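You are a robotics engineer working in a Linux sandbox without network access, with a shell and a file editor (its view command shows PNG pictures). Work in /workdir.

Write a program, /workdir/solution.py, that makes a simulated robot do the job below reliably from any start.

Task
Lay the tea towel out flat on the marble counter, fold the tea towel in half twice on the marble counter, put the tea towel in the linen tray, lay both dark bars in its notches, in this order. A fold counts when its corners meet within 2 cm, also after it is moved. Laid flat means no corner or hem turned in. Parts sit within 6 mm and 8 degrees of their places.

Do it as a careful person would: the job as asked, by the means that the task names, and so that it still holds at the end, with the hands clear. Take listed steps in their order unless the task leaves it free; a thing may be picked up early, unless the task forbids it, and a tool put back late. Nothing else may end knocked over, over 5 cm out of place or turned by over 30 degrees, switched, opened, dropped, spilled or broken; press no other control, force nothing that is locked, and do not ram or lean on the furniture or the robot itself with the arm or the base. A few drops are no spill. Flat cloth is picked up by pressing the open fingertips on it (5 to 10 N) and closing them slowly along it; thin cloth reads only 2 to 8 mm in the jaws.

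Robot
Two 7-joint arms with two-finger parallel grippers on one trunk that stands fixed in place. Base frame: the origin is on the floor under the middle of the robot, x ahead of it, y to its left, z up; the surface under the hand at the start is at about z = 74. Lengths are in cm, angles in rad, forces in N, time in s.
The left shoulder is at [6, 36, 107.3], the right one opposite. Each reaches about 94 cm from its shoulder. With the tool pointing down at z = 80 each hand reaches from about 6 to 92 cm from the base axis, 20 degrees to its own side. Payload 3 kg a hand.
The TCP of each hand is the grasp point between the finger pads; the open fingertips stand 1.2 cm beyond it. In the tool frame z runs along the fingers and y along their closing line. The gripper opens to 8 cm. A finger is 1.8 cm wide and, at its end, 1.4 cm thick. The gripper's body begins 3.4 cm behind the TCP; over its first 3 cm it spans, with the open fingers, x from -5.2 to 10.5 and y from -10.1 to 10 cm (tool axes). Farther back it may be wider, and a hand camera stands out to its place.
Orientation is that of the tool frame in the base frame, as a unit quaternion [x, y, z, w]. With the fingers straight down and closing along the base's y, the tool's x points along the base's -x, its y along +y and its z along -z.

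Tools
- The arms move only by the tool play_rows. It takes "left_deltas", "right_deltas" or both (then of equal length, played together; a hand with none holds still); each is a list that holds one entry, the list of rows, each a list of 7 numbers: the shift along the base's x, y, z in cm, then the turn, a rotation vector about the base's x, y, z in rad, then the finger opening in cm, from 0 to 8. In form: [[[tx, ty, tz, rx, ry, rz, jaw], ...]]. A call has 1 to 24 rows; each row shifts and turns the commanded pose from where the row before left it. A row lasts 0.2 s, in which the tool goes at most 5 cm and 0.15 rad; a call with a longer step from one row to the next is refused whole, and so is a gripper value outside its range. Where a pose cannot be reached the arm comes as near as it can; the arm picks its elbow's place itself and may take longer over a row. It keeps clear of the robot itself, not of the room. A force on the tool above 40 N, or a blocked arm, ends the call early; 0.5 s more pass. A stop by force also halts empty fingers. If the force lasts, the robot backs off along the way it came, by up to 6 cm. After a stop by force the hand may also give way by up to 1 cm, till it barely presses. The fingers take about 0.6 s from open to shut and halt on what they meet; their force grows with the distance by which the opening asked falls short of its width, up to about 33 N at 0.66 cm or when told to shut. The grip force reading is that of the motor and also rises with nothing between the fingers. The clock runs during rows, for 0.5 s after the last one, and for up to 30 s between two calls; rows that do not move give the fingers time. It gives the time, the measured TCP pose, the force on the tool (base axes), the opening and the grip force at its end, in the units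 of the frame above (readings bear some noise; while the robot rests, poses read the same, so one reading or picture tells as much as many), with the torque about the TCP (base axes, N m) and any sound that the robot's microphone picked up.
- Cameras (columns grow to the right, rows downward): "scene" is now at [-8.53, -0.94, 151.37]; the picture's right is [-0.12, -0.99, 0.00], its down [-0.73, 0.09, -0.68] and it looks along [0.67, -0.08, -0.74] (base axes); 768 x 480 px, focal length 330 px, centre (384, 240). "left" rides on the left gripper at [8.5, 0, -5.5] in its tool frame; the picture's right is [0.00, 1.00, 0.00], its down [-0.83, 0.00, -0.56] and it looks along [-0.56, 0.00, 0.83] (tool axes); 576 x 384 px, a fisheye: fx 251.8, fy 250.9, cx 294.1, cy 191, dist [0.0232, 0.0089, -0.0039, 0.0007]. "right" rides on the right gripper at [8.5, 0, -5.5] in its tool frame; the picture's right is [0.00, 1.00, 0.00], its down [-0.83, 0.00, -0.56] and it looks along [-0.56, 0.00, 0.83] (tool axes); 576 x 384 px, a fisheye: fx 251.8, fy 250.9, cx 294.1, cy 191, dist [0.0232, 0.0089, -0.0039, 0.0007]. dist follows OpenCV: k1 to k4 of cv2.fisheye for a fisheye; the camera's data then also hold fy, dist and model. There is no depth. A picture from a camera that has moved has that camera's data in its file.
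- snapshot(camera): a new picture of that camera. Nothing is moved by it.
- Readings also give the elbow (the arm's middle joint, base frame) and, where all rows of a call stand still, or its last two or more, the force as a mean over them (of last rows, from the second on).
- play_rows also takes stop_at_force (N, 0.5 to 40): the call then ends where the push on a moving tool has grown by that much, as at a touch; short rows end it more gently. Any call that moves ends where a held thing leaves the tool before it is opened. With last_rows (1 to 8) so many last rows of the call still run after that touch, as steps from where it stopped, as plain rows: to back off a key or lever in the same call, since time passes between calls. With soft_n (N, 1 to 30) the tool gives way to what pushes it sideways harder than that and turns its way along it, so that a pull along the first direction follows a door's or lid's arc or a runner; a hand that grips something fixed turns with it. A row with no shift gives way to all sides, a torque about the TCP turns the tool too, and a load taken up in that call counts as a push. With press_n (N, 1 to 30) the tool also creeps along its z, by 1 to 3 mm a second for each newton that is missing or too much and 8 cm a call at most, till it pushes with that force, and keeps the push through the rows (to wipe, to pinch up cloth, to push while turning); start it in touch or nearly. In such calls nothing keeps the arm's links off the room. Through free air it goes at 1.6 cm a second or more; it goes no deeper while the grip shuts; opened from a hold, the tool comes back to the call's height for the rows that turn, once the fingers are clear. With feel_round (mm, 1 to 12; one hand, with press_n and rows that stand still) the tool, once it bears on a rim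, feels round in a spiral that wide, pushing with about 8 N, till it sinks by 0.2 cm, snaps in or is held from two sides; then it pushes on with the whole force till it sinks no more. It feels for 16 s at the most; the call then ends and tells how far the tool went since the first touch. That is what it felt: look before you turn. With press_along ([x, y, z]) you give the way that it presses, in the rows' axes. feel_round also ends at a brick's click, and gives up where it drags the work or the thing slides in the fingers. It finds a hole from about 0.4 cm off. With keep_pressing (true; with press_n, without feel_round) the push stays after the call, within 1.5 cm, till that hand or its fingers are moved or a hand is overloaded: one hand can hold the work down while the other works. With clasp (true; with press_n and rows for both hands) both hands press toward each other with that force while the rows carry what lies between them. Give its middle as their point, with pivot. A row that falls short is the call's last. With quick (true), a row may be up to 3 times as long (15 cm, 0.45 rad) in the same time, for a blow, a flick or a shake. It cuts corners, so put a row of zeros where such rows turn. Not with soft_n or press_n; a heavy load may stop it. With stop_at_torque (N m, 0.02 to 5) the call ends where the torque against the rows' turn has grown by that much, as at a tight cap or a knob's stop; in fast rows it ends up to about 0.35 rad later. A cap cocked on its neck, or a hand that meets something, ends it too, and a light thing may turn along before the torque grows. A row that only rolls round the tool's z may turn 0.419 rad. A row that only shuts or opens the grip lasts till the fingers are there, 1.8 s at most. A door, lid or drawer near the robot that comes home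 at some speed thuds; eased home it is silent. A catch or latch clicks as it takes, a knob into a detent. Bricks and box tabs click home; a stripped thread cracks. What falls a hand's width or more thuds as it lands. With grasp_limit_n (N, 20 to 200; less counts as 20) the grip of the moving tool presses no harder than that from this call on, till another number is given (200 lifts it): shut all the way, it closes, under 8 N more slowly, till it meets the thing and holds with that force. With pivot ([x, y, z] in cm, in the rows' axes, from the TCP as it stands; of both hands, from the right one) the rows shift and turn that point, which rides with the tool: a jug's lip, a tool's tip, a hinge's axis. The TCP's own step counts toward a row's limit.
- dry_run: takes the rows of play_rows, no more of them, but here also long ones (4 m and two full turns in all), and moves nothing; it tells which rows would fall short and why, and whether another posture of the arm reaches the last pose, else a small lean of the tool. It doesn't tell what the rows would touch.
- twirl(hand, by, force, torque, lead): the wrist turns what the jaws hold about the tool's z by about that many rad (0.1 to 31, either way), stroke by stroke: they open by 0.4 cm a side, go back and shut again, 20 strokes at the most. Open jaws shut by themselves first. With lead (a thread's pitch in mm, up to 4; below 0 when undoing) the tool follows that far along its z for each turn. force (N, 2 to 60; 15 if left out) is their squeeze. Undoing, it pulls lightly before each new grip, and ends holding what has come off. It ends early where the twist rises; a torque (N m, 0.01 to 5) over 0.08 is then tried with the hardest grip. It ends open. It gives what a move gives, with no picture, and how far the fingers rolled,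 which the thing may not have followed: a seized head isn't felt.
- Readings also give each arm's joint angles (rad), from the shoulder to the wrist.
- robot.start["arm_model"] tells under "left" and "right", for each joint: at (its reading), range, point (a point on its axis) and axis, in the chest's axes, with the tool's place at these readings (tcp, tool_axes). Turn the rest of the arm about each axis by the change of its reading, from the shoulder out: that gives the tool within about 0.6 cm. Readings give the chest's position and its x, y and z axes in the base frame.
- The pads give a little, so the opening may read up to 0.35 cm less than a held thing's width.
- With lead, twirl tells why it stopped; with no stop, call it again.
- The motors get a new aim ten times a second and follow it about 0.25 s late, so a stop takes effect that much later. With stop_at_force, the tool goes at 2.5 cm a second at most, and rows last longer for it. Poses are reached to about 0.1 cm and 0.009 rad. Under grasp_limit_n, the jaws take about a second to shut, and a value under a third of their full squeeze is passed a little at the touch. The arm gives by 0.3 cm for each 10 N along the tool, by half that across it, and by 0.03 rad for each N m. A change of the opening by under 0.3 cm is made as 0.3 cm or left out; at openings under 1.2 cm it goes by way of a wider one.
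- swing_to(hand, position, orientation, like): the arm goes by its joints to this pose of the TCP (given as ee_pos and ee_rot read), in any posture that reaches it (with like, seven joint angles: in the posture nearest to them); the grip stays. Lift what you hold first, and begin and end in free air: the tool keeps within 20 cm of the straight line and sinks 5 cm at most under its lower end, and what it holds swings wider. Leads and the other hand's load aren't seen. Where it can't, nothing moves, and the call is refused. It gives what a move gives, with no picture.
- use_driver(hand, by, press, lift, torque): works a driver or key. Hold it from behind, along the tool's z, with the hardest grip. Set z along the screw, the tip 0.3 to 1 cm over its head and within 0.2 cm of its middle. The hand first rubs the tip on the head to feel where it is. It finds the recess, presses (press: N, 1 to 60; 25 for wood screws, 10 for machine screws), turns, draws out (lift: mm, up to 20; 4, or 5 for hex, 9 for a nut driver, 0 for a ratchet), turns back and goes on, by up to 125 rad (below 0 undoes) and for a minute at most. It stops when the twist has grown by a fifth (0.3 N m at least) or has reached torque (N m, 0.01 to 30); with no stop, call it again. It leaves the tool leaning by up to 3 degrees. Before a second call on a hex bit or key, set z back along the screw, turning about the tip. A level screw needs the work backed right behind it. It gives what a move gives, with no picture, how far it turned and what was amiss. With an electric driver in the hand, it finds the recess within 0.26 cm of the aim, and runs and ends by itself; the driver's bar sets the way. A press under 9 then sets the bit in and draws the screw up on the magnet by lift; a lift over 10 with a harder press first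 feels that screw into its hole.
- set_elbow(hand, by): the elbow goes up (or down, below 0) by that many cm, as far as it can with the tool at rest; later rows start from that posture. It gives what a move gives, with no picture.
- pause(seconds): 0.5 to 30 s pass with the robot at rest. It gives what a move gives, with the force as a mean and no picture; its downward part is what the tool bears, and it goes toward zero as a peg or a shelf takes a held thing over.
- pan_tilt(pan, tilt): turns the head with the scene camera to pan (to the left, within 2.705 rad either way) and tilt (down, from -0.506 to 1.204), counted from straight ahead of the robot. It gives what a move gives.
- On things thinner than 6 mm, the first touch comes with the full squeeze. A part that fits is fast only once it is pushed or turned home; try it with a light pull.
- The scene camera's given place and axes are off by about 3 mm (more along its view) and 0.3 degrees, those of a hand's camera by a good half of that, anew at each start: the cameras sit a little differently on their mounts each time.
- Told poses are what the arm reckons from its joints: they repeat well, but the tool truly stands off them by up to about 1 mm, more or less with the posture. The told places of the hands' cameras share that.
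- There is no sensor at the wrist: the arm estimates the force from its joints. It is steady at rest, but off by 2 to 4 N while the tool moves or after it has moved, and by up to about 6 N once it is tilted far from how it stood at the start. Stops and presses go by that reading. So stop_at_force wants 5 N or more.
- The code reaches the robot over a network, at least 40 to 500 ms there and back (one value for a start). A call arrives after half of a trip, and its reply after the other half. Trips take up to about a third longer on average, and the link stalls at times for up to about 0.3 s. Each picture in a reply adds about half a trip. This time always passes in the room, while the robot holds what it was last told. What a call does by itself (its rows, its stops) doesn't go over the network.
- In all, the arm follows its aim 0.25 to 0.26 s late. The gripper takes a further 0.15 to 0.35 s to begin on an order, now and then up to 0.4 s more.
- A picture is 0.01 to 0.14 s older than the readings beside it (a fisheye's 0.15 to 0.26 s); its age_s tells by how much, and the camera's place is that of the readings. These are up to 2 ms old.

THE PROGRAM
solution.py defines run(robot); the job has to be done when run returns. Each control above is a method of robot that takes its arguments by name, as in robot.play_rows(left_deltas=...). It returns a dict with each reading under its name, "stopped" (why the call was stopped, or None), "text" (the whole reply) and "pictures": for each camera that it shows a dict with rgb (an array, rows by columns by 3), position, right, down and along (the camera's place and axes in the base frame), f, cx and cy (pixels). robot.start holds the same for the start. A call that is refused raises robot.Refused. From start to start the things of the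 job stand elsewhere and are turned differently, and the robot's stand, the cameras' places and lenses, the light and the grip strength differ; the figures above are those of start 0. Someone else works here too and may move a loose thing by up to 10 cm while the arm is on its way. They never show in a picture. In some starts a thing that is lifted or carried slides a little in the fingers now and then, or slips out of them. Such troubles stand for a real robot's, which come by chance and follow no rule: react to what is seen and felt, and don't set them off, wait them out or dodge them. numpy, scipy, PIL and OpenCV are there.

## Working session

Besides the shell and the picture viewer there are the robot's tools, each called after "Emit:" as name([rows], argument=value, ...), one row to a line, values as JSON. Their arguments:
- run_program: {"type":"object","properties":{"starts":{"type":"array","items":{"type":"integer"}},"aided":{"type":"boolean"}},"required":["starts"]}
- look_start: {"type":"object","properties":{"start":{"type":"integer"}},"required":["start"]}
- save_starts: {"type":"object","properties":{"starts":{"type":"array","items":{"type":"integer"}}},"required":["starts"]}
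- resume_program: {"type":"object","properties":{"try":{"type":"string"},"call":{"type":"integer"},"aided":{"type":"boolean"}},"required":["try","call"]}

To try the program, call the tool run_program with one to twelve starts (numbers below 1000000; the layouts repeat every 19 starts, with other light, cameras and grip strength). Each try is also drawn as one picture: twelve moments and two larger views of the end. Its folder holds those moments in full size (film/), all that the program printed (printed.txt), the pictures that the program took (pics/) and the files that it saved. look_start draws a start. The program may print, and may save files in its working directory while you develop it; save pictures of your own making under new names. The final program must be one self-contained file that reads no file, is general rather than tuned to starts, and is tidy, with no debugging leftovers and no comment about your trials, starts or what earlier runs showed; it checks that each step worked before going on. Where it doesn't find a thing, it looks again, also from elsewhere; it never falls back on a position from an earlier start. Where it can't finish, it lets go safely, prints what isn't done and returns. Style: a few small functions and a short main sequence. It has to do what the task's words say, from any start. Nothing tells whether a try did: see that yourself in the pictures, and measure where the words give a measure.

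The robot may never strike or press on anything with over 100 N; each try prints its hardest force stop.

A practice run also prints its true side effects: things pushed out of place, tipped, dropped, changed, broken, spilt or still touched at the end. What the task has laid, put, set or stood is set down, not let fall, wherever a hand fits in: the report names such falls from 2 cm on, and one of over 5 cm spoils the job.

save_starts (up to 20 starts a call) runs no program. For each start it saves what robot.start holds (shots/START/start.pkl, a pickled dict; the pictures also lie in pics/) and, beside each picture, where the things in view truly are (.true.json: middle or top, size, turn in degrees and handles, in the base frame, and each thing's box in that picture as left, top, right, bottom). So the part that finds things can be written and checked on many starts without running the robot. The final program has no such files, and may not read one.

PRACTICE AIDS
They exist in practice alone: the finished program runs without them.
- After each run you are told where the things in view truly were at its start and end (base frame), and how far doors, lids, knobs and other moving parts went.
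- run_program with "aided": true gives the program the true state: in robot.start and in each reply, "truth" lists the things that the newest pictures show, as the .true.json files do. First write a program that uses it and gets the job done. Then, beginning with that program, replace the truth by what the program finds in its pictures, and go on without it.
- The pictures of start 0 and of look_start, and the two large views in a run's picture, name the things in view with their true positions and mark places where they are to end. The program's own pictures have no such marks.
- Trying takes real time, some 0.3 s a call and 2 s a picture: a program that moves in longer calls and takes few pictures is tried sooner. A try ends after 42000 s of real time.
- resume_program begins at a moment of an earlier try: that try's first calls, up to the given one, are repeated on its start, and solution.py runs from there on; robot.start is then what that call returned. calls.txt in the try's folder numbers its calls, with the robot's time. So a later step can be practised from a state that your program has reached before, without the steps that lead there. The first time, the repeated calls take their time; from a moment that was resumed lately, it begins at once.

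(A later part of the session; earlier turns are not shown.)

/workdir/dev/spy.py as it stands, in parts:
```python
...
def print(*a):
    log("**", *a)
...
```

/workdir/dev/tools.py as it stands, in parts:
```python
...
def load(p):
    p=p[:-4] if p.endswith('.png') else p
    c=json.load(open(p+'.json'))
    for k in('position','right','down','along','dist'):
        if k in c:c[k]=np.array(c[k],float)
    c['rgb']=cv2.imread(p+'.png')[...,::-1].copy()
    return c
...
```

View /workdir/v/a.png

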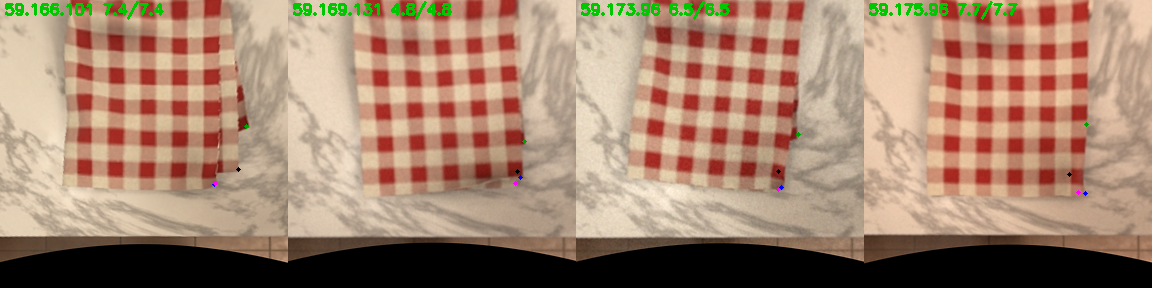

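```bash
cd /workdir; sed -n 1,135p old/src_055/p5_fold.py; ls runs | awk -F_ '{print $1}' | uniq -c | tail -22 | tr '\n' ' '; cat dev/pstat.py | head -50
```

```text
# ---------------------------------------------------------------- folding

def fold_once(arms, site, sheet):
    """Lift the towel by the middles of its short hems and lay it down doubled, with the open edge to the robot.

    Its hems come up over the counter's edge, which keeps their corners from turning under.
    """
    edges = {}
    for hand, side in zip(HANDS, (1, -1)):
        at, behind = sheet.at([side * (LONG / 2 - 2.5)] * 2, [0, 4])
        edges[hand] = Edge(at, -side * left_of(unit(behind - at)), np.zeros(2))
    arms.jaw.update(left=4.8, right=4.8)
    arms.move(**{hand: [over(hand, edge, 92)] for hand, edge in edges.items()})
    arms.pinch(4.8, **edges)
    left, right = arms.at("left"), arms.at("right")
    span, edge, x = np.linalg.norm(left - right), site.front, fold_line(site)
    arms.move(step=3, **abreast(site.lane, span, ((left[0] + right[0]) / 2, 94), (edge - 4, 94)))
    arms.rest(1)
    arms.move(step=2.5, **abreast(site.lane, span, (edge - 4, 89.5), (edge + 3, 89.5), (x - 11, 87, -10), (x - 6, 81, -25),
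                                  (x - 3.5, 77.9, -25), (x, 77.8, -25)))
    arms.release(6, *HANDS)


def fold_line(site):
    """The x at which the first fold is laid down."""
    return max(site.front, NEAREST) + 21


def slant(sheet):
    """Whether the far hem lies to the left (1) or to the right (-1) of the near one."""
    near_left, near_right, far_right, far_left = sheet_corners(sheet)
    return 1 if np.linalg.norm(near_right - far_left) > np.linalg.norm(near_left - far_right) else -1


def see_strip(arms, site):
    arms.move(right=[parked(site, "right")])
    cloth = view(arms, site, "left", (fold_line(site) - 7, site.lane), 103, TOP + 0.4)
    return check_size(in_order(outline(cloth), way(0)), LONG + 0.3, SHORT / 2, (1.6, 0.8))


def fold_end(arms, strip, side):
    """Fold the strip's left (1) or right (-1) end on to the other and pat it down, if the pinch catches both layers."""
    across = left_of(unit(strip[1] - strip[0]))
    start, end = [near + 8.5 * unit(far - near) for near, far in (strip[[0, 3]], strip[[1, 2]])][::side]
    along, end = unit(end - start), end - 0.5 * across
    at = lambda point, onward, z: pose(point + onward * along, z, heading(across))
    arms.pinch(5.3, left=Edge(start, across, along, 3.5))
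    depth = (arms.at("left")[:2] - start) @ along
    arms.move(step=2.5, left=[at(start, depth + 3, 80)])
    if not 0.23 < arms.opening("left") < 1.2:
        arms.move(step=2, left=[at(start, depth, 76.6)])
        arms.release(7, "left")
        return False
    arms.move(step=2.5, left=[at(start, depth + 9, 87), at(start, depth + 20, 91), at(end, -depth - 11, 87),
                              at(end, -depth - 4, 81), at(end, -0.35 - depth, 76.6)])
    arms.release(7, "left")
    corners = at(end - 6.5 * across, -2, TOUCH)
    arms.stroke(6, 0, left=(corners, corners))
    return True


def fold_again(arms, site, side):
    """Fold the strip, from the given side if its layers can be caught there, and tell from which side it was."""
    for side in (side, side, -side, side):
        if fold_end(arms, see_strip(arms, site), side):
            return side
    raise Trouble("the pinch catches one layer only")


# ---------------------------------------------------------------- into the tray

def see_tray(arms, site, looks=0):
    """The tray's pose and the picture that shows it, from other places after many looks."""
    arms.jaw["right"] = 8
    for x, y in np.roll([(11, -86), (11, -78), (11, -94), (20, -86)], -max(looks - 4, 0), 0):
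        arms.move(right=[pose((site.front + x, site.left + y), 106, 0)])
        pic = arms.look("right")
        for tray in find_boxes(pic, site, TRAY_BOX):
            return tray, pic
    raise Trouble("the tray does not show")


def see_pack(arms, site, hand, at, inward, z=TOP + 0.9):
    """A plan of the twice folded towel and its corners, as seen looking inward from its short open end."""
    cloth = view(arms, site, hand, at, z + 24, z)
    return cloth, check_size(in_order(outline(cloth), inward), SHORT / 2, LONG / 2, (2.5, 5))


def check_folded(arms, site, side):
    """Make sure that the top layer covers the others evenly, and give the folded towel's corners."""
    cloth, quad = see_pack(arms, site, "left", (fold_line(site) - 9, site.lane - 13 * side), way(90 * side))
    top = fit_pack(cloth, quad, side)
    log("   pack", R(top.at(LONG / 2, SHORT / 2) - quad[int(side < 0)]), R(top.at(LONG / 2, 0) - quad[int(side > 0)]))
    return quad


def slide_to_edge(arms, site, quad):
    """Turn and slide the folded towel till its short open end stands out over the counter's edge; give that end's y."""
    goal, length = np.array([site.front - OVERHANG, site.lane - 9]), sides(quad)[1::2].mean()
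    for _ in range(4):
        inward = lengthwise(quad)
        end, turn = quad[2:].mean(0) - length * inward, heading(inward) / 2
        if abs(end[0] - goal[0]) < 0.5 and abs(turn) < 2.5:
            return end[1]
        arms.stroke(8, 8, left=[pose(end + 11 * inward, TOUCH, turn), pose(end + 11 * inward, TOUCH, -turn),
                                pose(goal + 11 * way(0), TOUCH, -turn)])
        _, quad = see_pack(arms, site, "left", goal + 13 * way(0), way(0))
    raise Trouble("the towel does not slide to the edge")


def scoop_pose(site, y, back, down, width, farthest):
    """The pose with the lower fingertip so far back and down from the counter's edge, and the upper one over its top.

    The hand lies as flat as the trunk lets it when that fingertip is farthest back.
    """
    lean = np.clip(3.5 * (site.front - farthest - 18), 25, 65)
    fingers, upward = way(lean - 90), way(lean)
    tip = np.array([site.front - back, TOP - min(down, max(width * upward[1] - 2.1, 0.3))])
    x, z = tip - 1.2 * fingers + width / 2 * upward
    return pose((x, y), z, 90, lean)


def take_end(arms, site, y):
    """Scoop the overhanging end up with the lower finger, grip it by its faces and lift the towel."""
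    scoop = np.array([(1.2, 4.4, 8), (1.3, 3.4, 7), (1.6, 2.3, 6), (1.9, 1.3, 5), (1.9, 0.5, 4),
                      (1.2, 0.3, 3.4), (0.6, 0.2, 2.8), (0.6, 0, 2), (0.6, -0.1, 1.4)])
    entry, path = scoop_pose(site, y, 4.5, 4.4, 8, 4.5), [scoop_pose(site, y, *row, 1.9) for row in scoop]
    spot = lambda x, z, lean: pose((site.front + x, y), z, 90, lean)
    arms.jaw["right"] = 8
    arms.move(left=[parked(site, "left")] * 2, right=[spot(8, 94, 0), raised(entry, 82)])
    arms.move(step=2, right=[entry, path[0]])
    arms.play({"right": np.c_[np.diff(path, axis=0)[:, :3], np.zeros((8, 3)), scoop[1:, 2]]})
    arms.grip(0, "right")
      1 038       1 039       1 040       1 041      12 042       6 043       6 044       6 045       8 046      12 047       3 048       3 049      12 050       1 051      12 052      12 053      12 054       3 055      12 056      12 057      12 058      12 059 import sys,re,glob,numpy as np
S={'L':np.array([6,36]),'R':np.array([6,-36])}; rows=[]
for run in sys.argv[1:]:
  for d in sorted(glob.glob(f'runs/{int(run):03d}_start*')):
    k=0; prev=-9; stop=False
    for l in open(d+'/log.txt'):
        if not l[0].isdigit(): continue
        n,t,who=l.split()[:3]; n=int(n)
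        if 'pinch>press' in who: stop='STOP' in l and 'force' in l
        if re.search(r'pinch>grip(>shift)?$',who) and 'fold' not in who and 'tip' not in who and 'fetch' not in who:
            k=k+1 if n-prev==4 else 0; prev=n
            for h,p,o in re.findall(r' ([LR])(\[[^]]*\]) F\S+ o([\d.]+)',l):
                rows.append((np.linalg.norm(np.array(eval(p))[:2]-S[h]),k,float(o),stop or ('STOP' in l and 'force' in l)))
r=np.array(rows)
for a,b in((0,36),(36,40),(40,44),(44,48),(48,55),(55,65),(65,90)):
    m=(r[:,0]>=a)&(r[:,0]<b)
    print(a,b,*[f'try{k}: {(r[m&(r[:,1]==k),2]>0.08).sum()}/{(m&(r[:,1]==k)).sum()}' for k in range(3)],'stops',int(r[m,3].sum()))
```

```bash
cd /workdir; cat dev/spy.py; cat dev/m1q.py; cat dev/f9.py; grep -h -i "short" runs/059_*/printed.txt | cut -c1-400 | head
```

```text
# ---- dev wrapper
import builtins, os, sys, traceback, json
START = int(os.getcwd().split("start")[-1]) if "start" in os.getcwd() else 0
def log(*a):
    with open("log.txt", "a") as f: builtins.print(*a, file=f)
def print(*a):
    log("**", *a)
R = lambda v, n=1: str(np.round(np.asarray(v, float), n).tolist()).replace(", ", ",")
class Spy:
    def __init__(s, robot): s.r = robot; s.start = robot.start; s.Refused = robot.Refused; s.n = 0; s.seen = {}; s.truth = robot.start.get("truth")
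    def __getattr__(s, name):
        def f(**k):
            r = getattr(s.r, name)(**k); s.n += 1
            who = ">".join(fr.name for fr in traceback.extract_stack()[:-1] if fr.filename == f.__code__.co_filename and fr.name not in ("run", "_run", "play", "trial", "stow_towel", "g", "pinch_corners", "<listcomp>", "<dictcomp>", "<module>"))
            line = f"{s.n} [{r.get('t', 0):.0f}] {who}"
            if name == "snapshot": line += " " + k["camera"]
            else:
                for h in HANDS:
                    if h + "_deltas" in k: line += f" {h[0].upper()}{R(r[h + '_ee_pos'])} F{np.round(r[h + '_force']).astype(int).tolist()} o{r[h + '_opening']}".replace(", ", ",")
                if r.get("stopped"): line += " STOP " + r["stopped"][:70]
                short = [x for x in r.get("text", "").split("\n") if " short" in x or "reach" in x]
                if short: line += " SHORT " + " ".join(short)[:400]
            s.truth = r.get("truth") or s.truth
            new = {}
            for t in r.get("truth") or []:
                if t["name"] == "tea towel": new["T"] = f"{t['own_corners']} {t['lies_open']} {t['top_z']}".replace(", ", ",")
                if t["name"] == "linen tray" and "centre" in t: new["Y"] = R(t["centre"] + [t["yaw"]])
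                if t["name"] == "dark bar": new["B"] = (new.get("B", "") + " " + R(t["centre"] + [t["yaw"], t["tilt"]])).strip()
            for key, v in new.items():
                if v != s.seen.get(key): line += f"\n      {key} " + v
                s.seen[key] = v
            log(line)
            return r
        return f
_find = find_corners
def find_corners(cloth, limit=0.2):
    cs = _find(cloth, 0.14)
    log("   corners", [(np.round(c.at, 1).tolist(), round(heading(c.long)), round(heading(c.short)), round(float(c.misfit), 3)) for c in cs[:6]])
    return [c for c in cs if c.misfit < limit]
def spied(name, show, only=lambda caller: True):
    inner = globals()[name]
    def g(*a, **k):
        r = inner(*a, **k)
        if only(sys._getframe(1).f_code.co_name): log("   " + name, show(r, *a))
        return r
    globals()[name] = g
P = lambda p: p and R(np.r_[p.at, p.angle], 2)
spied("in_order", lambda q, *a: f"{R(q)} sides {R(sides(q))}")
spied("find_boxes", lambda r, pic, c, box: f"{box.size} {box.bottom} " + " ".join(map(P, r)))
spied("fit_box", lambda r, *a: P(r), lambda caller: caller != "find_boxes")
spied("bar_shift", lambda r, *a: r and round(r, 2))
spied("lies_on_top", lambda r, *a: r)
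spied("survey", lambda r, *a: R(r))
spied("fit_sheet", lambda r, *a: f"U {unevenness(r):.2f} std {r.misfit:.3f} flaw {r.flaw:.2f} tips {R(8.49 - np.linalg.norm(sheet_corners(r) - sheet_corners(r, 6), axis=1))} sides {R(sides(sheet_corners(r)))} quad {R(sheet_corners(r))}")
_run = globals().get("run")
def run(robot):
    try: (globals().get("trial") or _run)(Spy(robot))
    except Exception:
        log("** " + traceback.format_exc()[-400:].replace("\n", " "))
spied("fit_pack", lambda r, *a: f"std {r.misfit:.3f} flaw {r.flaw:.2f}")
import sys,re,glob,numpy as np
f=lambda v:'('+','.join(f'{x:+.1f}' for x in v)+')'
for run in sys.argv[1:]:
  for d in sorted(glob.glob(f'runs/{int(run):03d}_start*')):
    T=None; L=open(d+'/log.txt').read().split('\n'); o=[]; s=''
    for i,l in enumerate(L):
        if l[:1].isdigit():
            for x in L[i+1:i+3]:
                if x[:1].isdigit(): break
                if x.startswith('      T'): T=np.array(eval(x.split()[1]))
            n,t,who=l.split()[:3]
            H={h:np.array(eval(p)) for h,p in re.findall(r' ([LR])(\[[^]]*\]) F',l)}
            if len(H)==2: last=H
            if 'STOP' in l or 'SHORT' in l:
                if 'fold_again' in who or 'put_in' in who: s+=f' !{n}'
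            if who.startswith('fold_again>clamp>grip'): s+=' C'+l.split(' o')[-1][:4].strip(); order=np.argsort(-T[:,1]); T0=T
            if who.startswith('put_in_tray>clamp>grip'): s+=' C'+l.split(' o')[-1][:4].strip()
            if who.startswith('fold_again>pinch>grip'): s+=' P'+l.split(' o')[-1][:4].strip()
            if who=='fold_again>lay_doubled>rest':
                s+=f" span {last['L'][1]-last['R'][1]:.1f} hang "+''.join(f(p[1:]-last['R'][1:]) for p in T)
            if who.startswith('fold_again>see_folded') and 'look' in who or 'stowed>see_folded' in who and 'look' in who:
                D=T[:,None]-T
                s+=f"\n     {n} {np.linalg.norm(D[...,:2],axis=2).max():.1f}/{np.linalg.norm(D,axis=2).max():.1f} "+''.join(f(p-[*T.mean(0)[:2],74]) for p in T)
        elif l.startswith('   fit_pack'): s+=' '+l.split()[2]
    print(d[5:],s)
TRIES, ROUNDS = 1, 7
def sweep(arms, width, beyond, dip, edge):
    widths, step = np.linspace(width, 1.4, round((width - 1.4) / 0.6) + 1, retstep=True)
    arms.jaw["left"] = width
    spot = over("left", Edge(edge.at + (width / 2 - beyond) * edge.inward, edge.along, edge.inward, dip), TOUCH)
    arms.move(left=[raised(spot, 90)])
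    arms.touch_down(left=spot)
    arms.press(PUSH, left=[[*edge.inward * -step / 2, 0, 0, 0, 0, w] for w in widths[1:]])
    arms.grip(0, "left")
def fold_end(arms, strip, side, width, beyond, dip):
    across = left_of(unit(strip[0] - strip[1])) * -1
    start, end = [near + 8.5 * unit(far - near) for near, far in (strip[[0, 3]], strip[[1, 2]])][::side]
    along, end = unit(end - start), end - 0.5 * across
    at = lambda point, onward, z: pose(point + onward * along, z, heading(across))
    sweep(arms, width, beyond, dip, Edge(start, across, along))
    depth = (arms.at("left")[:2] - start) @ along
    arms.move(step=2.5, left=[at(start, depth + 3, 80)])
    arms.move(step=2.5, left=[at(start, depth + 9, 87), at(start, depth + 18, 90), at(end, -depth - 10, 86),
                              at(end, -depth - 4, 81), at(end, -0.35 - depth, 77)])
    arms.release(8, "left")
    return end, along
VARIANTS = [(5.8, 1.5, 3), (6.6, 1.5, 2.5), (7.6, 1.5, 2)]
def trial(robot):
    arms = Arms(robot)
    site = survey(arms)
    for cycle in range(2):
        try:
            strip = fold_once(arms, site, spread(arms, site))
            v = (START + cycle) % 3
            log("   variant", v)
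            side = 1 if reach("left", strip[[0, 3]].mean(0)) > 42 else -1
            end, along = fold_end(arms, strip, side, *VARIANTS[v])
            view(arms, site, "left", end - 11 * along - (2, 0), 98)
        except Trouble as trouble:
            print("Not done:", trouble)
            put_down(arms, site)
```

```bash
cd /workdir; grep -h "SHORT" runs/059_*/log.txt | cut -c1-520 | head -14; ls dev; python - <<'E'
import pickle
s=pickle.load(open('/workdir/shots/0/start.pkl','rb'))
m=s['arm_model']['right']
print(m if not isinstance(m,dict) else {k:v for k,v in m.items()})
E
```

```text
98 [227] fold_again>lay_doubled>move L[58.6,14.0,86.1] F[1,-3,-1] o0.21 R[56.9,-0.0,87.7] F[0,0,1] o0.27 SHORT right hand out of reach, approached as far as the arm can: row 10 (row 10: joint 5, 6 at its end (1 is at the shoulder); short by 2.3 cm and 0.052 rad)
104 [236] put_down>move R[56.7,-0.0,87.6] F[0,-2,-1] o0.27 SHORT right hand out of reach, approached as far as the arm can: row 2 (row 2: joint 5, 6 at its end (1 is at the shoulder); short by 0.2 cm and 0.07 rad)
106 [238] put_down>release>rise>move R[56.5,0.0,87.6] F[-2,-2,-1] o3.96 SHORT right hand out of reach, approached as far as the arm can: row 1 (row 1: joint 5, 6 at its end (1 is at the shoulder); short by 0.2 cm and 0.07 rad)
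103 [250] fold_again>lay_doubled>move L[58.4,14.1,86.2] F[1,0,-2] o0.22 R[56.6,0.5,87.5] F[0,0,0] o0.26 SHORT right hand out of reach, approached as far as the arm can: row 10 (row 10: joint 5, 6 at its end (1 is at the shoulder); short by 2.2 cm and 0.052 rad)
109 [259] put_down>move R[56.4,0.5,87.5] F[-1,1,2] o0.26 SHORT right hand out of reach, approached as far as the arm can: row 2 (row 2: joint 5, 6 at its end (1 is at the shoulder); short by 0.2 cm and 0.07 rad)
111 [262] put_down>release>rise>move R[56.3,0.5,87.5] F[-1,2,1] o3.96 SHORT right hand out of reach, approached as far as the arm can: row 1 (row 1: joint 5, 6 at its end (1 is at the shoulder); short by 0.2 cm and 0.07 rad)
112 [302] fold_again>move L[54.2,9.2,100.6] F[-4,1,0] o0.2 R[53.9,-5.0,101.0] F[2,1,-2] o0.36 SHORT right hand out of reach, approached as far as the arm can: row 24 (row 24: joint 5, 6 at its end (1 is at the shoulder); short by 0.4 cm and 0.052 rad)
115 [310] fold_again>lay_doubled>move L[57.0,9.1,87.9] F[-3,1,0] o0.2 R[55.0,-5.0,89.5] F[2,-1,-3] o0.36 SHORT right hand out of reach, approached as far as the arm can: row 9 (row 9: joint 5, 6 at its end (1 is at the shoulder); short by 2.5 cm and 0.052 rad)
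121 [321] put_down>move R[54.7,-5.0,89.5] F[1,1,-2] o0.36 SHORT right hand out of reach, approached as far as the arm can: row 3 (row 3: joint 5, 6 at its end (1 is at the shoulder); short by 0.2 cm and 0.105 rad)
123 [323] put_down>release>rise>move R[54.6,-4.9,89.4] F[2,0,-2] o3.95 SHORT right hand out of reach, approached as far as the arm can: row 1 (row 1: joint 5, 6 at its end (1 is at the shoulder); short by 0.2 cm and 0.07 rad)
146 [341] fold_again>lay_doubled>move L[58.8,8.6,81.0] F[-1,-2,0] o0.23 R[56.9,-4.5,82.6] F[0,2,-1] o0.53 SHORT right hand out of reach, approached as far as the arm can: row 20 (row 20: joint 5, 6 at its end (1 is at the shoulder); short by 2.5 cm and 0.052 rad)
152 [349] put_down>move R[56.7,-4.5,83.3] F[0,2,-2] o0.53 SHORT right hand out of reach, approached as far as the arm can: row 2 (row 2: joint 5, 6 at its end (1 is at the shoulder); short by 0.8 cm and 0.14 rad)
154 [351] put_down>release>rise>move R[56.6,-4.5,83.3] F[-1,1,-2] o4.03 SHORT right hand out of reach, approached as far as the arm can: row 1 (row 1: joint 5, 6 at its end (1 is at the shoulder); short by 0.1 cm and 0.052 rad)
96 [223] fold_again>lay_doubled>move L[58.8,8.7,81.0] F[1,0,1] o0.41 R[56.8,-4.6,82.7] F[0,0,-1] o0.26 SHORT right hand out of reach, approached as far as the arm can: row 20 (row 20: joint 5, 6 at its end (1 is at the shoulder); short by 2.5 cm and 0.052 rad)
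base.py
build.sh
c1.py
c2.py
c3.py
chir.py
crop.py
droop.py
dry.py
e1.py
e10.py
e2.py
e3.py
e4.py
e5.py
e6.py
e7.py
e8.py
e9.py
ed.py
endv.py
f1.py
f1q.py
f2.py
f2q.py
f3.py
f4.py
f5.py
f6.py
f7.py
f8.py
f9.py
f9q.py
fq.py
g1.py
hang.py
last.py
lays.py
m1q.py
packv.py
pics.py
pinches.py
pstat.py
sheet.py
smoke.py
smoke2.py
smoke3.py
spy.py
story.py
stripv.py
t2.py
t3.py
t4.py
t_bar.py
t_card.py
t_corner.py
t_pack.py
t_sheet.py
t_sheet2.py
t_shift.py
t_top.py
t_tray.py
tails.py
tips.py
tools.py
trayv.py
tri.py
tt.py
tv.py
var.sh
x1.py
x10.py
x11.py
x12.py
x13.py
x14.py
x2.py
x3.py
x4.py
x5.py
x6.py
x7.py
x8.py
x9.py
z1.py
zc.py
{'at': [0.04206, -0.33214, 0.08308, 2.43334, 0.03124, 1.03742, 0.10577], 'range': [[-2.86234, 2.86234], [-1.72788, 1.72788], [-2.86234, 2.86234], [0.10472, 3.03687], [-2.86234, 2.86234], [-0.57596, 3.12414], [-3.64774, 2.07694]], 'point': [[6.0, -36.0, 0.0], [6.0, -36.0, 0.0], [-4.3, -36.43, 29.87], [3.44, -35.42, 32.55], [40.49, -31.27, 20.21], [40.49, -31.27, 20.21], [49.27, -30.35, 9.53]], 'axis': [[0.0, 0.0, 1.0], [-0.0421, 0.9991, 0.0], [-0.3258, -0.0137, 0.9453], [-0.1203, 0.9924, -0.027], [0.8574, 0.0901, -0.5066], [-0.1046, 0.9945, -0.0002], [0.0022, 0.0001, -1.0]], 'slides': [False, False, False, False, False, False, False], 'tcp': [49.29, -30.34, -0.47], 'tool_axes': [[-1.0, 0.0009, -0.0022], [0.0009, 1.0, 0.0001], [0.0022, 0.0001, -1.0]]}
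```

```bash
cd /workdir; cat src/p1_see.py
```

```text
# ---------------------------------------------------------------- seeing

def project(pic, points):
    """Pixel columns and rows of base-frame points."""
    d = points - np.asarray(pic["position"])
    x, y, z = d @ pic["right"], d @ pic["down"], d @ pic["along"]
    r = np.maximum(np.hypot(x, y), 1e-9)
    t = np.arctan2(r, z)
    if "dist" in pic:
        t = t * (1 + sum(k * t ** (2 * i + 2) for i, k in enumerate(pic["dist"])))
    else:
        t = np.tan(np.minimum(t, 1.5))
    return pic["cx"] + pic["f"] * t * x / r, pic["cy"] + pic.get("fy", pic["f"]) * t * y / r


def marble_white(rgb):
    """The log colour of the marble: the brightest large part of a picture."""
    rgb = cv2.blur(rgb.astype("f"), (5, 5))[:260].reshape(-1, 3)
    rgb = rgb[rgb.max(1) < 250]
    least = rgb.min(1)
    return np.log(np.median(rgb[least > np.percentile(least, 88)], 0) + 2)


def balanced(pic, white):
    """The picture with its log colours against the marble's."""
    return {**pic, "log": (np.log(cv2.GaussianBlur(pic["rgb"].astype("f"), (0, 0), 0.6) + 2) - white).astype("f")}


def colours(pic, points):
    """Brightness, redness and yellowness at a grid of points, and which of them are in view."""
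    u, v = project(pic, points)
    r, g, b = np.moveaxis(cv2.remap(pic["log"], u.astype("f"), v.astype("f"), cv2.INTER_LINEAR), -1, 0)
    rows, cols = pic["log"].shape[:2]
    seen = (u > 1) & (u < cols - 2) & (v > 1) & (v < rows - 2)
    if "dist" in pic:
        seen &= (np.hypot(u - pic["cx"], v - pic["cy"]) < 280) & (v < 325)
    return g, r - g, g - b, seen


class Plan:
    """A picture laid out on a level plane, with rows along x and columns along y."""

    def __init__(self, pic, low, high, z=TOP + 0.1, res=5):
        self.low, self.res = np.array(low, float), res
        self.x, self.y = np.meshgrid(*[np.arange(a, b, 1 / res) for a, b in zip(low, high)], indexing="ij")
        points = np.stack([self.x, self.y, np.full_like(self.x, z)], -1)
        self.light, self.red, self.yellow, self.seen = colours(pic, points)

    def at(self, image, points):
        return ndimage.map_coordinates(image, ((points - self.low) * self.res).T, order=1, mode="nearest")

    def points(self, mask):
        return np.stack([self.x[mask], self.y[mask]], -1)

    def grown(self, mask, width):
        n = int(width * self.res) | 1
        return cv2.dilate(mask.astype("u1"), cv2.getStructuringElement(cv2.MORPH_ELLIPSE, (n, n))) > 0

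    def opened(self, mask, width):
        return self.grown(~self.grown(~mask, width), width)

    def closed(self, mask, width):
        return ~self.opened(~mask, width)


def largest(mask):
    labels, count = ndimage.label(mask)
    return labels == 1 + np.argmax(np.bincount(labels.ravel(), minlength=2)[1:]) if count else mask


class Cloth(Plan):
    """A plan of the towel: tone runs from 0 (no cloth) to 1 (red check), mask is its outline."""

    def __init__(self, pic, counter, z=TOP + 0.1):
        super().__init__(pic, (counter.front - 10, counter.left - 110), (counter.front + 50, counter.left + 6), z)
        beside = (self.x < counter.front + 0.3) | (self.y > counter.left - 0.3)
        checks = self.opened((self.red > 0.55) & (self.yellow < 0.25) & self.seen & ~beside, 0.5)
        near = self.grown(largest(self.grown(checks, 5)), 4.5)
        tint = self.red + 0.8 * self.yellow
        marble = (self.seen & ~near & ~beside & (np.abs(tint) < 0.15) & (self.light > -1.2)).astype("f")
        spread = lambda image: cv2.GaussianBlur(image, (0, 0), 4 * self.res)
        tint = tint - spread(tint * marble) / (spread(marble) + 1e-4)
        self.tone = (np.log1p(np.clip(tint, 0, 1) / 0.1) / np.log1p(10)).astype("f")
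        dull = self.light + self.red < np.where(beside, -0.5, -1.0)
        other = ((self.yellow > np.where(beside, 0.14, 0.2)) | dull) & (self.red < 0.7)
        self.tone[~self.seen | ~near | self.opened(other, 0.3)] = 0
        body = self.opened((self.tone > 0.36) & (self.red > self.yellow) & ~beside, 0.5)
        self.mask = ndimage.binary_fill_holes(largest(self.opened(self.closed(body, 2.4), 1.0)))


def check_pattern(p, q, reds, firsts=(1.32, 1.615)):
    """The tone at p along the long hem and q along the short hem from a corner.

    reds tells for both hems whether the first stripe across them is a red one.
    """
    a, b = [0.5 + (0.5 - red) * np.tanh(2.7 * np.sin(np.pi * (np.maximum(s, 0.5) - first) / STRIPE))
            for s, red, first in zip((p, q), reds, firsts)]
    inside = (1 + np.tanh(p / 0.2)) * (1 + np.tanh(q / 0.2)) / 4
    return inside * np.minimum(0.22 + 0.3 * (a + b) + 0.4 * a * b, 1)


def corner_weight(p, q):
    """How much each spot round a corner counts: most of all the bare marble next to it."""
    edge = np.minimum(p, q)
    weight = (edge > -2) * (np.maximum(p, q) < 5.2) * np.exp(-(p * p + q * q) / 25) * np.where(edge < -0.3, 2, 1)
    return weight / weight.sum()


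Corner = namedtuple("Corner", "at long short misfit")


def fit_corner(cloth, at, long, short, reds):
    """Refine a corner's place and the directions of its hems against the check pattern."""
    p, q = np.mgrid[-1.9:5.2:0.25, -1.9:5.2:0.25].reshape(2, -1)
    model, weight = check_pattern(p, q, reds), corner_weight(p, q)
    spots = lambda s: s[:2] + np.outer(p, s[2:4]) + np.outer(q, s[4:])

    def residual(s):
        error = cloth.at(cloth.tone, spots(s)) - model
        stretch = [np.hypot(*s[2:4]) - 1, np.hypot(*s[4:]) - 1, 0.15 * s[2:4] @ s[4:]]
        return np.r_[np.sqrt(weight) * (error - np.clip(weight @ error, -0.1, 0.1)), 0.3 * np.array(stretch)]

    s = least_squares(residual, np.r_[at, long, short], x_scale=[1, 1, .2, .2, .2, .2], max_nfev=25).x
    unseen = weight @ (1 - cloth.at(cloth.seen.astype("f"), spots(s)))
    return Corner(s[:2], unit(s[2:4]), unit(s[4:]), np.linalg.norm(residual(s)) + 0.3 * unseen)


def find_corners(cloth, limit):
    """The towel's corners that lie open on the marble, the clearest first."""
    offsets = np.moveaxis(np.mgrid[-7:7.01:2 / cloth.res, -7:7.01:2 / cloth.res], 0, -1)
    small = cv2.GaussianBlur(cloth.tone, (0, 0), 1)[::2, ::2]
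    blur = lambda image, kernel: cv2.filter2D(image, -1, kernel.astype("f"), borderType=cv2.BORDER_CONSTANT)
    hems = [np.array([way(a), way(a + span)]) for a in range(0, 360, 10) for span in (78, 98)]
    fits = []
    for reds in product((0, 1), repeat=2):
        errors = []
        for hem in hems:
            p, q = np.moveaxis(offsets @ np.linalg.inv(hem), -1, 0)
            model, weight = check_pattern(p, q, reds, (1.47, 1.47)), corner_weight(p, q)
            errors.append(blur(small ** 2, weight) - 2 * blur(small, weight * model) + (weight * model ** 2).sum())
        error, best = np.min(errors, 0), np.argmin(errors, 0)
        dips = np.argwhere((error == ndimage.minimum_filter(error, 5)) & (error < 0.035))
        for dip in sorted(dips, key=lambda d: error[tuple(d)])[:4]:
            at, (u, v) = cloth.low + dip * 2 / cloth.res, hems[best[tuple(dip)]]
            fits += [fit_corner(cloth, at, u, v, reds), fit_corner(cloth, at, v, u, reds[::-1])]
    corners = []
    for fit in sorted(fits, key=lambda c: c.misfit):
        if fit.misfit < limit and all(np.linalg.norm(fit.at - c.at) > 4 for c in corners):
            corners.append(fit)
    return corners


def lies_on_top(cloth, corner):
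    """Whether the checks run on unbroken along a corner's long hem, as they do where no other layer covers it."""
    def follow(reds):
        shape, misfits = np.r_[corner.at, corner.long, corner.short, np.zeros(4)], []
        for reach in range(6, 19, 3):
            p, q = np.mgrid[0.3:reach:0.3, 0.3:5:0.3].reshape(2, -1)
            model, basis = check_pattern(p, q, reds), np.c_[p ** 0, p, q, p * p / 100, p * q / 100]

            def residual(s):
                error = cloth.at(cloth.tone, basis @ s.reshape(5, 2)) - model
                stretch = np.array([np.hypot(*s[2:4]), np.hypot(*s[4:6])]) - 1
                return np.r_[(error - error.mean()) / np.sqrt(p.size), 0.3 * stretch, 0.02 * s[6:]]

            shape = least_squares(residual, shape, x_scale=[1, 1, .1, .1, .2, .2, 1, 1, 1, 1], max_nfev=15).x
            misfits.append(np.linalg.norm(residual(shape)))
        return misfits

    return min(map(follow, product((0, 1), repeat=2)))[-1] < 0.115


def tip_of(cloth, outward):
    """The point of the towel that stands out farthest in a direction, and the area of its last 5 cm."""
    points = cloth.points(cloth.opened(cloth.mask, 2))
    depth = (points @ outward).max() - points @ outward
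    band = points[np.abs(depth - 2) < 1]
    aside = np.abs((band - points[depth.argmin()]) @ left_of(outward))
    return band[aside < aside.min() + 6].mean(0) + 2 * outward, (depth < 5).sum() / cloth.res ** 2


def outline(cloth):
    """The towel's corners, from straight lines along its four sides."""
    body = cloth.closed(cloth.mask, 6)
    rim = cloth.points(body & cloth.grown(~body, 0.6))
    box, lines = cv2.boxPoints(cv2.minAreaRect(rim.astype("f"))), []
    for a, b in zip(box, np.roll(box, -1, 0)):
        along, across = ((rim - (a + b) / 2) @ v for v in (unit(b - a), left_of(unit(b - a))))
        side = rim[(np.abs(along) < np.linalg.norm(b - a) / 2 - 2) & (np.abs(across) < 3.5)]
        if len(side) < 20:
            raise Trouble("the towel is out of shape")
        u, v, x, y = cv2.fitLine(side.astype("f"), cv2.DIST_L1, 0, 0.01, 0.001).ravel()
        lines.append([-v, u, v * x - u * y])
    meets = np.cross(lines, np.roll(lines, 1, 0)).astype(float)
    return meets[:, :2] / meets[:, 2:]


def in_order(quad, ahead):
    """A quadrangle's near left, near right, far right and far left corner, as seen looking along ahead."""
    ways = np.array([way(heading(ahead) + turn) for turn in (135, -135, -45, 45)])
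    return quad[np.argmax(ways @ np.array([unit(corner - quad.mean(0)) for corner in quad]).T, 1)]


def sides(quad):
    return np.linalg.norm(quad - np.roll(quad, -1, 0), axis=1)


def check_size(quad, length, width, slack):
    if (np.abs(sides(quad) - [length, width] * 2).reshape(2, 2) > slack).any():
        raise Trouble("the towel is out of shape")
    return quad


Sheet = namedtuple("Sheet", "at misfit flaw")


def whole_pattern(p, q, reds):
    """The tone at p along the towel's length and q along its width from its middle."""
    a, b = [0.5 + (0.5 - red) * np.tanh(2.7 * np.sin(np.pi * s / STRIPE)) for s, red in zip((p, q), reds)]
    inside = (1 + np.tanh((LONG / 2 - np.abs(p)) / 0.2)) * (1 + np.tanh((SHORT / 2 - np.abs(q)) / 0.2)) / 4
    return inside * np.minimum(0.22 + 0.3 * (a + b) + 0.4 * a * b, 1)


def fit_checks(cloth, guess, p, q, front=0.0, back=np.inf):
    """Bend a grid of the towel's check pattern on to the cloth that lies between two values of x.

    The guess holds the place of the towel's middle and the ways of p and q.
    The result gives the places of the pattern's points, and the mean and the worst misfit.
    """
    terms = lambda p, q: np.polynomial.legendre.legvander2d(np.divide(p, LONG / 2), np.divide(q, SHORT / 2), (6, 5))
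    basis, orders = terms(p, q).reshape(p.size, -1), np.add.outer(range(7), range(6)).ravel()

    def refine(shape, model, order, blur):
        tone = cv2.GaussianBlur(cloth.tone, (0, 0), blur * cloth.res)
        slopes, stiffness = np.gradient(tone, 1 / cloth.res), np.tile(np.where(orders > order, 1e6, 1 + orders ** 2 / 4), 2)
        for _ in range(12):
            spots = basis @ shape
            on_top = spots[:, 0] > front
            error = (ndimage.gaussian_filter(model, blur / 0.4).ravel() - cloth.at(tone, spots)) * on_top
            slope = np.hstack([basis * (cloth.at(s, spots) * on_top)[:, None] for s in slopes])
            shape = shape + np.linalg.solve(slope.T @ slope + np.diag(stiffness), slope.T @ error).reshape(2, -1).T
        return error.std(), shape, model, (error * (spots[:, 0] < back)).reshape(p.shape)

    start = np.linalg.lstsq(basis, np.c_[np.ones(p.size), p.ravel(), q.ravel()] @ guess, rcond=None)[0]
    fit = min((refine(start, whole_pattern(p, q, reds), 2, 0.5) for reds in product((0, 1), repeat=2)), key=lambda f: f[0])
    for order, blur in ((4, 0.5), (11, 0.2)):
        fit = refine(fit[1], fit[2], order, blur)
    misfit, shape, _, error = fit
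    return Sheet(lambda p, q: (terms(p, q) @ shape).squeeze(), misfit, np.sqrt(ndimage.gaussian_filter(error ** 2, 1.5).max()))


def fit_sheet(cloth, site):
    """The pattern of the spread towel, with p to the left and q to the back; a far hem with no room may be uneven."""
    near_left, near_right, far_right, far_left = check_size(in_order(outline(cloth), way(0)), LONG, SHORT, 7)
    back, room = unit(far_left + far_right - near_left - near_right), site.back - site.front - SHORT + 1.5
    guess = [(far_left + far_right - SHORT * back) / 2, (far_left - far_right) / LONG, back]
    return fit_checks(cloth, guess, *np.mgrid[-23.2:23.3:0.4, -18.2:18.3:0.4], site.front + 0.6, site.back + 2 * room)


def lengthwise(quad):
    """The way from a quadrangle's near side to its far one."""
    return unit(quad[2:].sum(0) - quad[:2].sum(0))


def fit_pack(cloth, quad):
    """The pattern of the twice folded towel's top layer, with p and q toward its near right corner."""
    ways = -np.array([lengthwise(quad), left_of(lengthwise(quad))])
    return fit_checks(cloth, [quad.mean(0) - (LONG / 4, SHORT / 4) @ ways, *ways], *np.mgrid[2:21.7:0.4, 2:16.5:0.4])


def sheet_corners(sheet, inset=0.0):
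    """The near left, near right, far right and far left corner, or the points so far inside of both hems."""
    return sheet.at(np.array([1, -1, -1, 1]) * (LONG / 2 - inset), np.array([-1, -1, 1, 1]) * (SHORT / 2 - inset))


def unevenness(sheet):
    """The worst sign of a crease, a turned-in corner or a turned-in hem: below 1 on a towel that lies flat."""
    quad = sheet_corners(sheet)
    tips = 6 * np.sqrt(2) - np.linalg.norm(quad - sheet_corners(sheet, 6), axis=1)
    return max(sheet.flaw / 0.26, tips.max() / 0.85, np.max([LONG, SHORT] * 2 - sides(quad)) / 1.0)
```

```bash
cd /workdir; cat dev/build.sh; cat dev/ed.py; cat dev/f1q.py | head -30; python dev/f1q.py 57 58 59 | tail -50; cat dev/dry.py | head -30
```

```text
#!/bin/bash
# build.sh [experiment]  -> solution.py ; "final" leaves the wrapper out
cd /workdir
if [ "$1" = final ]; then cat src/p*.py > solution.py; else cat src/p*.py dev/spy.py ${1:+dev/$1.py} > solution.py; fi
python -m py_compile solution.py && wc -l solution.py
import re
class Src:
    def __init__(s,name): s.p='/workdir/src/'+name+'.py'; s.t=open(s.p).read()
    def __enter__(s): return s
    def __exit__(s,*e):
        if not e[0]: open(s.p,'w').write(s.t.rstrip('\n')+'\n')
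    def swap(s,name,new):
        i=s.t.index('\ndef '+name+'(')+1; j=s.t.find('\n\n\n',i); j=len(s.t) if j<0 else j+3
        s.t=s.t[:i]+(new.strip('\n')+'\n\n\n' if new else '')+s.t[j:]
    def method(s,name,new):
        i=s.t.index('\n    def '+name+'(')+1; j=s.t.find('\n\n    def ',i); j=len(s.t) if j<0 else j+2
        s.t=s.t[:i]+(new.strip('\n')+'\n\n' if new else '')+s.t[j:]
    def sub(s,a,b,n=1):
        assert s.t.count(a)>=1 and (n==0 or s.t.count(a)==n),(a,s.t.count(a)); s.t=s.t.replace(a,b)
import sys,glob,re,numpy as np
# fold 1: offset of the top corner from the bottom one at both ends; fold 2: the four corners about their mean (inward, across)
for d in sorted(sum((glob.glob(f'runs/{int(r):03d}_start*') for r in sys.argv[1:]),[])):
    rows=[]
    if not glob.glob(d+'/log.txt'): continue
    for l in open(d+'/log.txt'):
        if l[0].isdigit(): rows.append([l.strip(),rows[-1][1] if rows else None])
        elif l.startswith('      T'): rows[-1][1]=np.array(eval(l.split()[1]))
    out='';flat=None
    for i,(l,T) in enumerate(rows):
        w=l.split()[2]; o=re.findall(r' o(\S+)',l)
        if re.search('fold_once>move',w) and flat is None:
            flat=T; near=np.argsort(T[:,0])[:2]; far=np.argsort(T[:,0])[2:]
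            nl,nr=near[np.argsort(-T[near,1])]; fl,fr=far[np.argsort(-T[far,1])]
            u=T[nl]-T[nr]+T[fl]-T[fr]; v=T[fl]+T[fr]-T[nl]-T[nr]
            out+=' shear %4.1f'%(35*(u@v)/np.linalg.norm(u)/np.linalg.norm(v))
        if re.search('fold_once>pinch>grip',w) and len(o)>1:
            P=[np.array(eval(p)) for p in re.findall(r' [LR](\[[^]]*\])',l)]
            out+=' o %s %s'%tuple(o)
        if re.search('fold_once>release>rise',w):
            out+=' L%s R%s'%(np.round(T[fl]-T[nl],1).tolist(),np.round(T[fr]-T[nr],1).tolist()); flat=None
    if out: print(d[5:].replace('_start','.'),out.replace(', ',','))
057.141  shear -1.3 o 0.48 0.4 L[0.3,-0.7,-0.1] R[-0.1,-1.1,-0.2] shear 24.3
057.143  shear -1.1 o 0.37 0.24 L[0.4,-0.8,-0.1] R[0.0,-0.5,0.0] shear -33.3
057.144  shear -0.2 o 0.21 0.22 L[-0.3,-0.5,-1.3] R[0.1,-0.4,-0.1] shear  2.9
057.145  shear  0.3 o 0.59 0.24
057.146  shear -0.7 o 0.48 0.36 L[0.0,-0.7,-1.0] R[-0.1,-0.6,-0.2] shear -25.9
057.147  shear -1.4 o 0.2 0.2 L[0.6,-1.0,0.0] R[-0.1,-0.8,-0.2] shear -9.3
057.148  shear -0.2 o 0.36 0.34 L[0.2,0.0,-0.6] R[0.2,0.0,-0.5] shear -0.1
057.149  shear  0.3 o 0.21 0.45 L[-0.2,0.2,-0.2] R[0.6,0.1,-0.3] shear -4.3
057.152  shear -1.1 o 0.21 0.22 L[0.3,-0.3,-0.1] R[-0.1,-0.7,-0.3] shear 23.3
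057.153  shear -1.3 o 0.41 0.44 L[0.5,-0.8,0.0] R[0.2,-1.0,0.5] shear -31.7
058.154  shear -0.7 o 0.46 0.22 L[0.2,-0.7,-0.9] R[0.1,-0.6,-0.6] shear -22.7
058.155  shear -0.8 o 0.4 0.25 L[0.2,-0.5,-1.0] R[-0.1,-0.8,-0.2] shear 25.9 o 0.22 0.62 L[0.3,44.9,0.8] R[0.4,45.5,0.0] shear 13.0
058.156  shear -0.9 o 0.22 0.22 L[0.2,-0.4,-0.8] R[0.8,-0.5,-0.2] shear -18.9
058.157  shear -1.2 o 0.37 0.54 L[0.4,-0.9,-0.7] R[-0.1,-1.1,-0.2] shear 31.7 o 0.2 0.27 L[-0.5,-44.7,-0.4] R[1.4,-43.2,0.7] shear 25.7
058.159  shear -2.4 o 0.3 0.53 L[-0.2,-2.4,0.4] R[0.7,-1.8,-0.5] shear 34.6 o 0.23 0.55 L[-2.8,-43.9,0.9] R[2.1,-45.0,0.0] shear -7.2
058.160  shear -1.2 o 0.22 0.58 L[0.3,-0.6,-0.1] R[-0.5,-0.8,-0.7] shear  6.8 o 0.6 0.55 L[0.0,-0.5,-0.2] R[0.4,0.8,0.1] shear -32.4
058.161  shear -0.1 o 0.2 0.31 L[-6.2,0.5,-0.2] R[-6.0,-0.1,-0.1] shear -1.0 o 0.24 0.44 L[1.0,0.0,-0.5] R[-1.0,1.4,-1.3] shear -19.0
058.162  shear -1.6 o 0.49 0.43 L[0.3,-0.7,-0.2] R[0.0,-1.3,-0.8] shear -30.9
058.163  shear -1.1 o 0.22 0.46 L[0.1,-1.1,-0.1] R[0.2,-0.8,-0.2] shear -34.2 o 0.22 0.41 L[0.7,-45.6,-0.1] R[-0.2,-45.6,0.0] shear -0.2
058.164  shear -1.3 o 0.21 0.21 L[0.9,-0.8,0.1] R[-0.3,-0.4,-0.6] shear -9.6
058.165  shear -1.0 o 0.48 0.53 L[0.4,-0.6,-0.9] R[0.2,-1.2,-0.5] shear -26.8
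059.166  shear -0.6 o 0.21 0.48 L[0.1,0.1,-1.3] R[0.0,-0.7,-0.2] shear -13.4
059.168  shear -1.4 o 0.21 0.54 L[0.7,-0.8,0.0] R[0.1,-0.7,0.2] shear -30.6
059.169  shear -0.1 o 0.47 0.28 L[0.3,0.7,-1.9] R[0.1,-0.6,0.0] shear -19.2
059.170  shear -1.2 o 0.41 0.41 L[0.6,-0.6,0.0] R[0.0,-0.6,-0.2] shear -30.8
059.171  shear -1.1 o 0.42 0.39 L[0.4,-0.6,-0.6] R[0.3,-0.5,0.2] shear -28.2
059.172  shear -2.0 o 0.51 0.37 L[0.1,-0.8,0.0] R[-0.3,-1.9,-1.3] shear 21.6
059.173  shear -1.0 o 0.41 0.51 L[0.2,-0.6,-1.1] R[0.1,-1.5,-1.2] shear -23.5
059.174  shear  0.0 o 0.27 0.23 L[0.0,0.6,-0.2] R[0.2,0.2,-0.2] shear -31.3
059.175  shear -1.7 o 0.26 0.48 L[0.4,-0.8,-0.2] R[-0.4,-1.4,-0.8] shear 18.0
059.176  shear -1.0 o 0.27 0.7
059.177  shear -0.8 o 0.41 0.37 L[0.2,-0.7,-0.7] R[0.0,-0.9,-0.1] shear -31.1
import sys,re,glob
for l in open(sorted(glob.glob('runs/*'))[-1]+'/log.txt'):
    if l.startswith('DRY'):
        a,_,b=re.split(r' (right|left|all|every|Every|All|both|refused)',l[4:].strip(),1) if re.search(r' (right|left|all|every|Every|All|both|refused)',l) else (l[4:].strip(),'','')
        m=re.search(r'row ([\d, ]+) \(row \d+: (.{0,32}).*short by ([\d.]+) cm and ([\d.]+)',b)
        print(a,'|',*(m.groups() if m else ['ok' if 'short' not in b else b[:80]]))
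```

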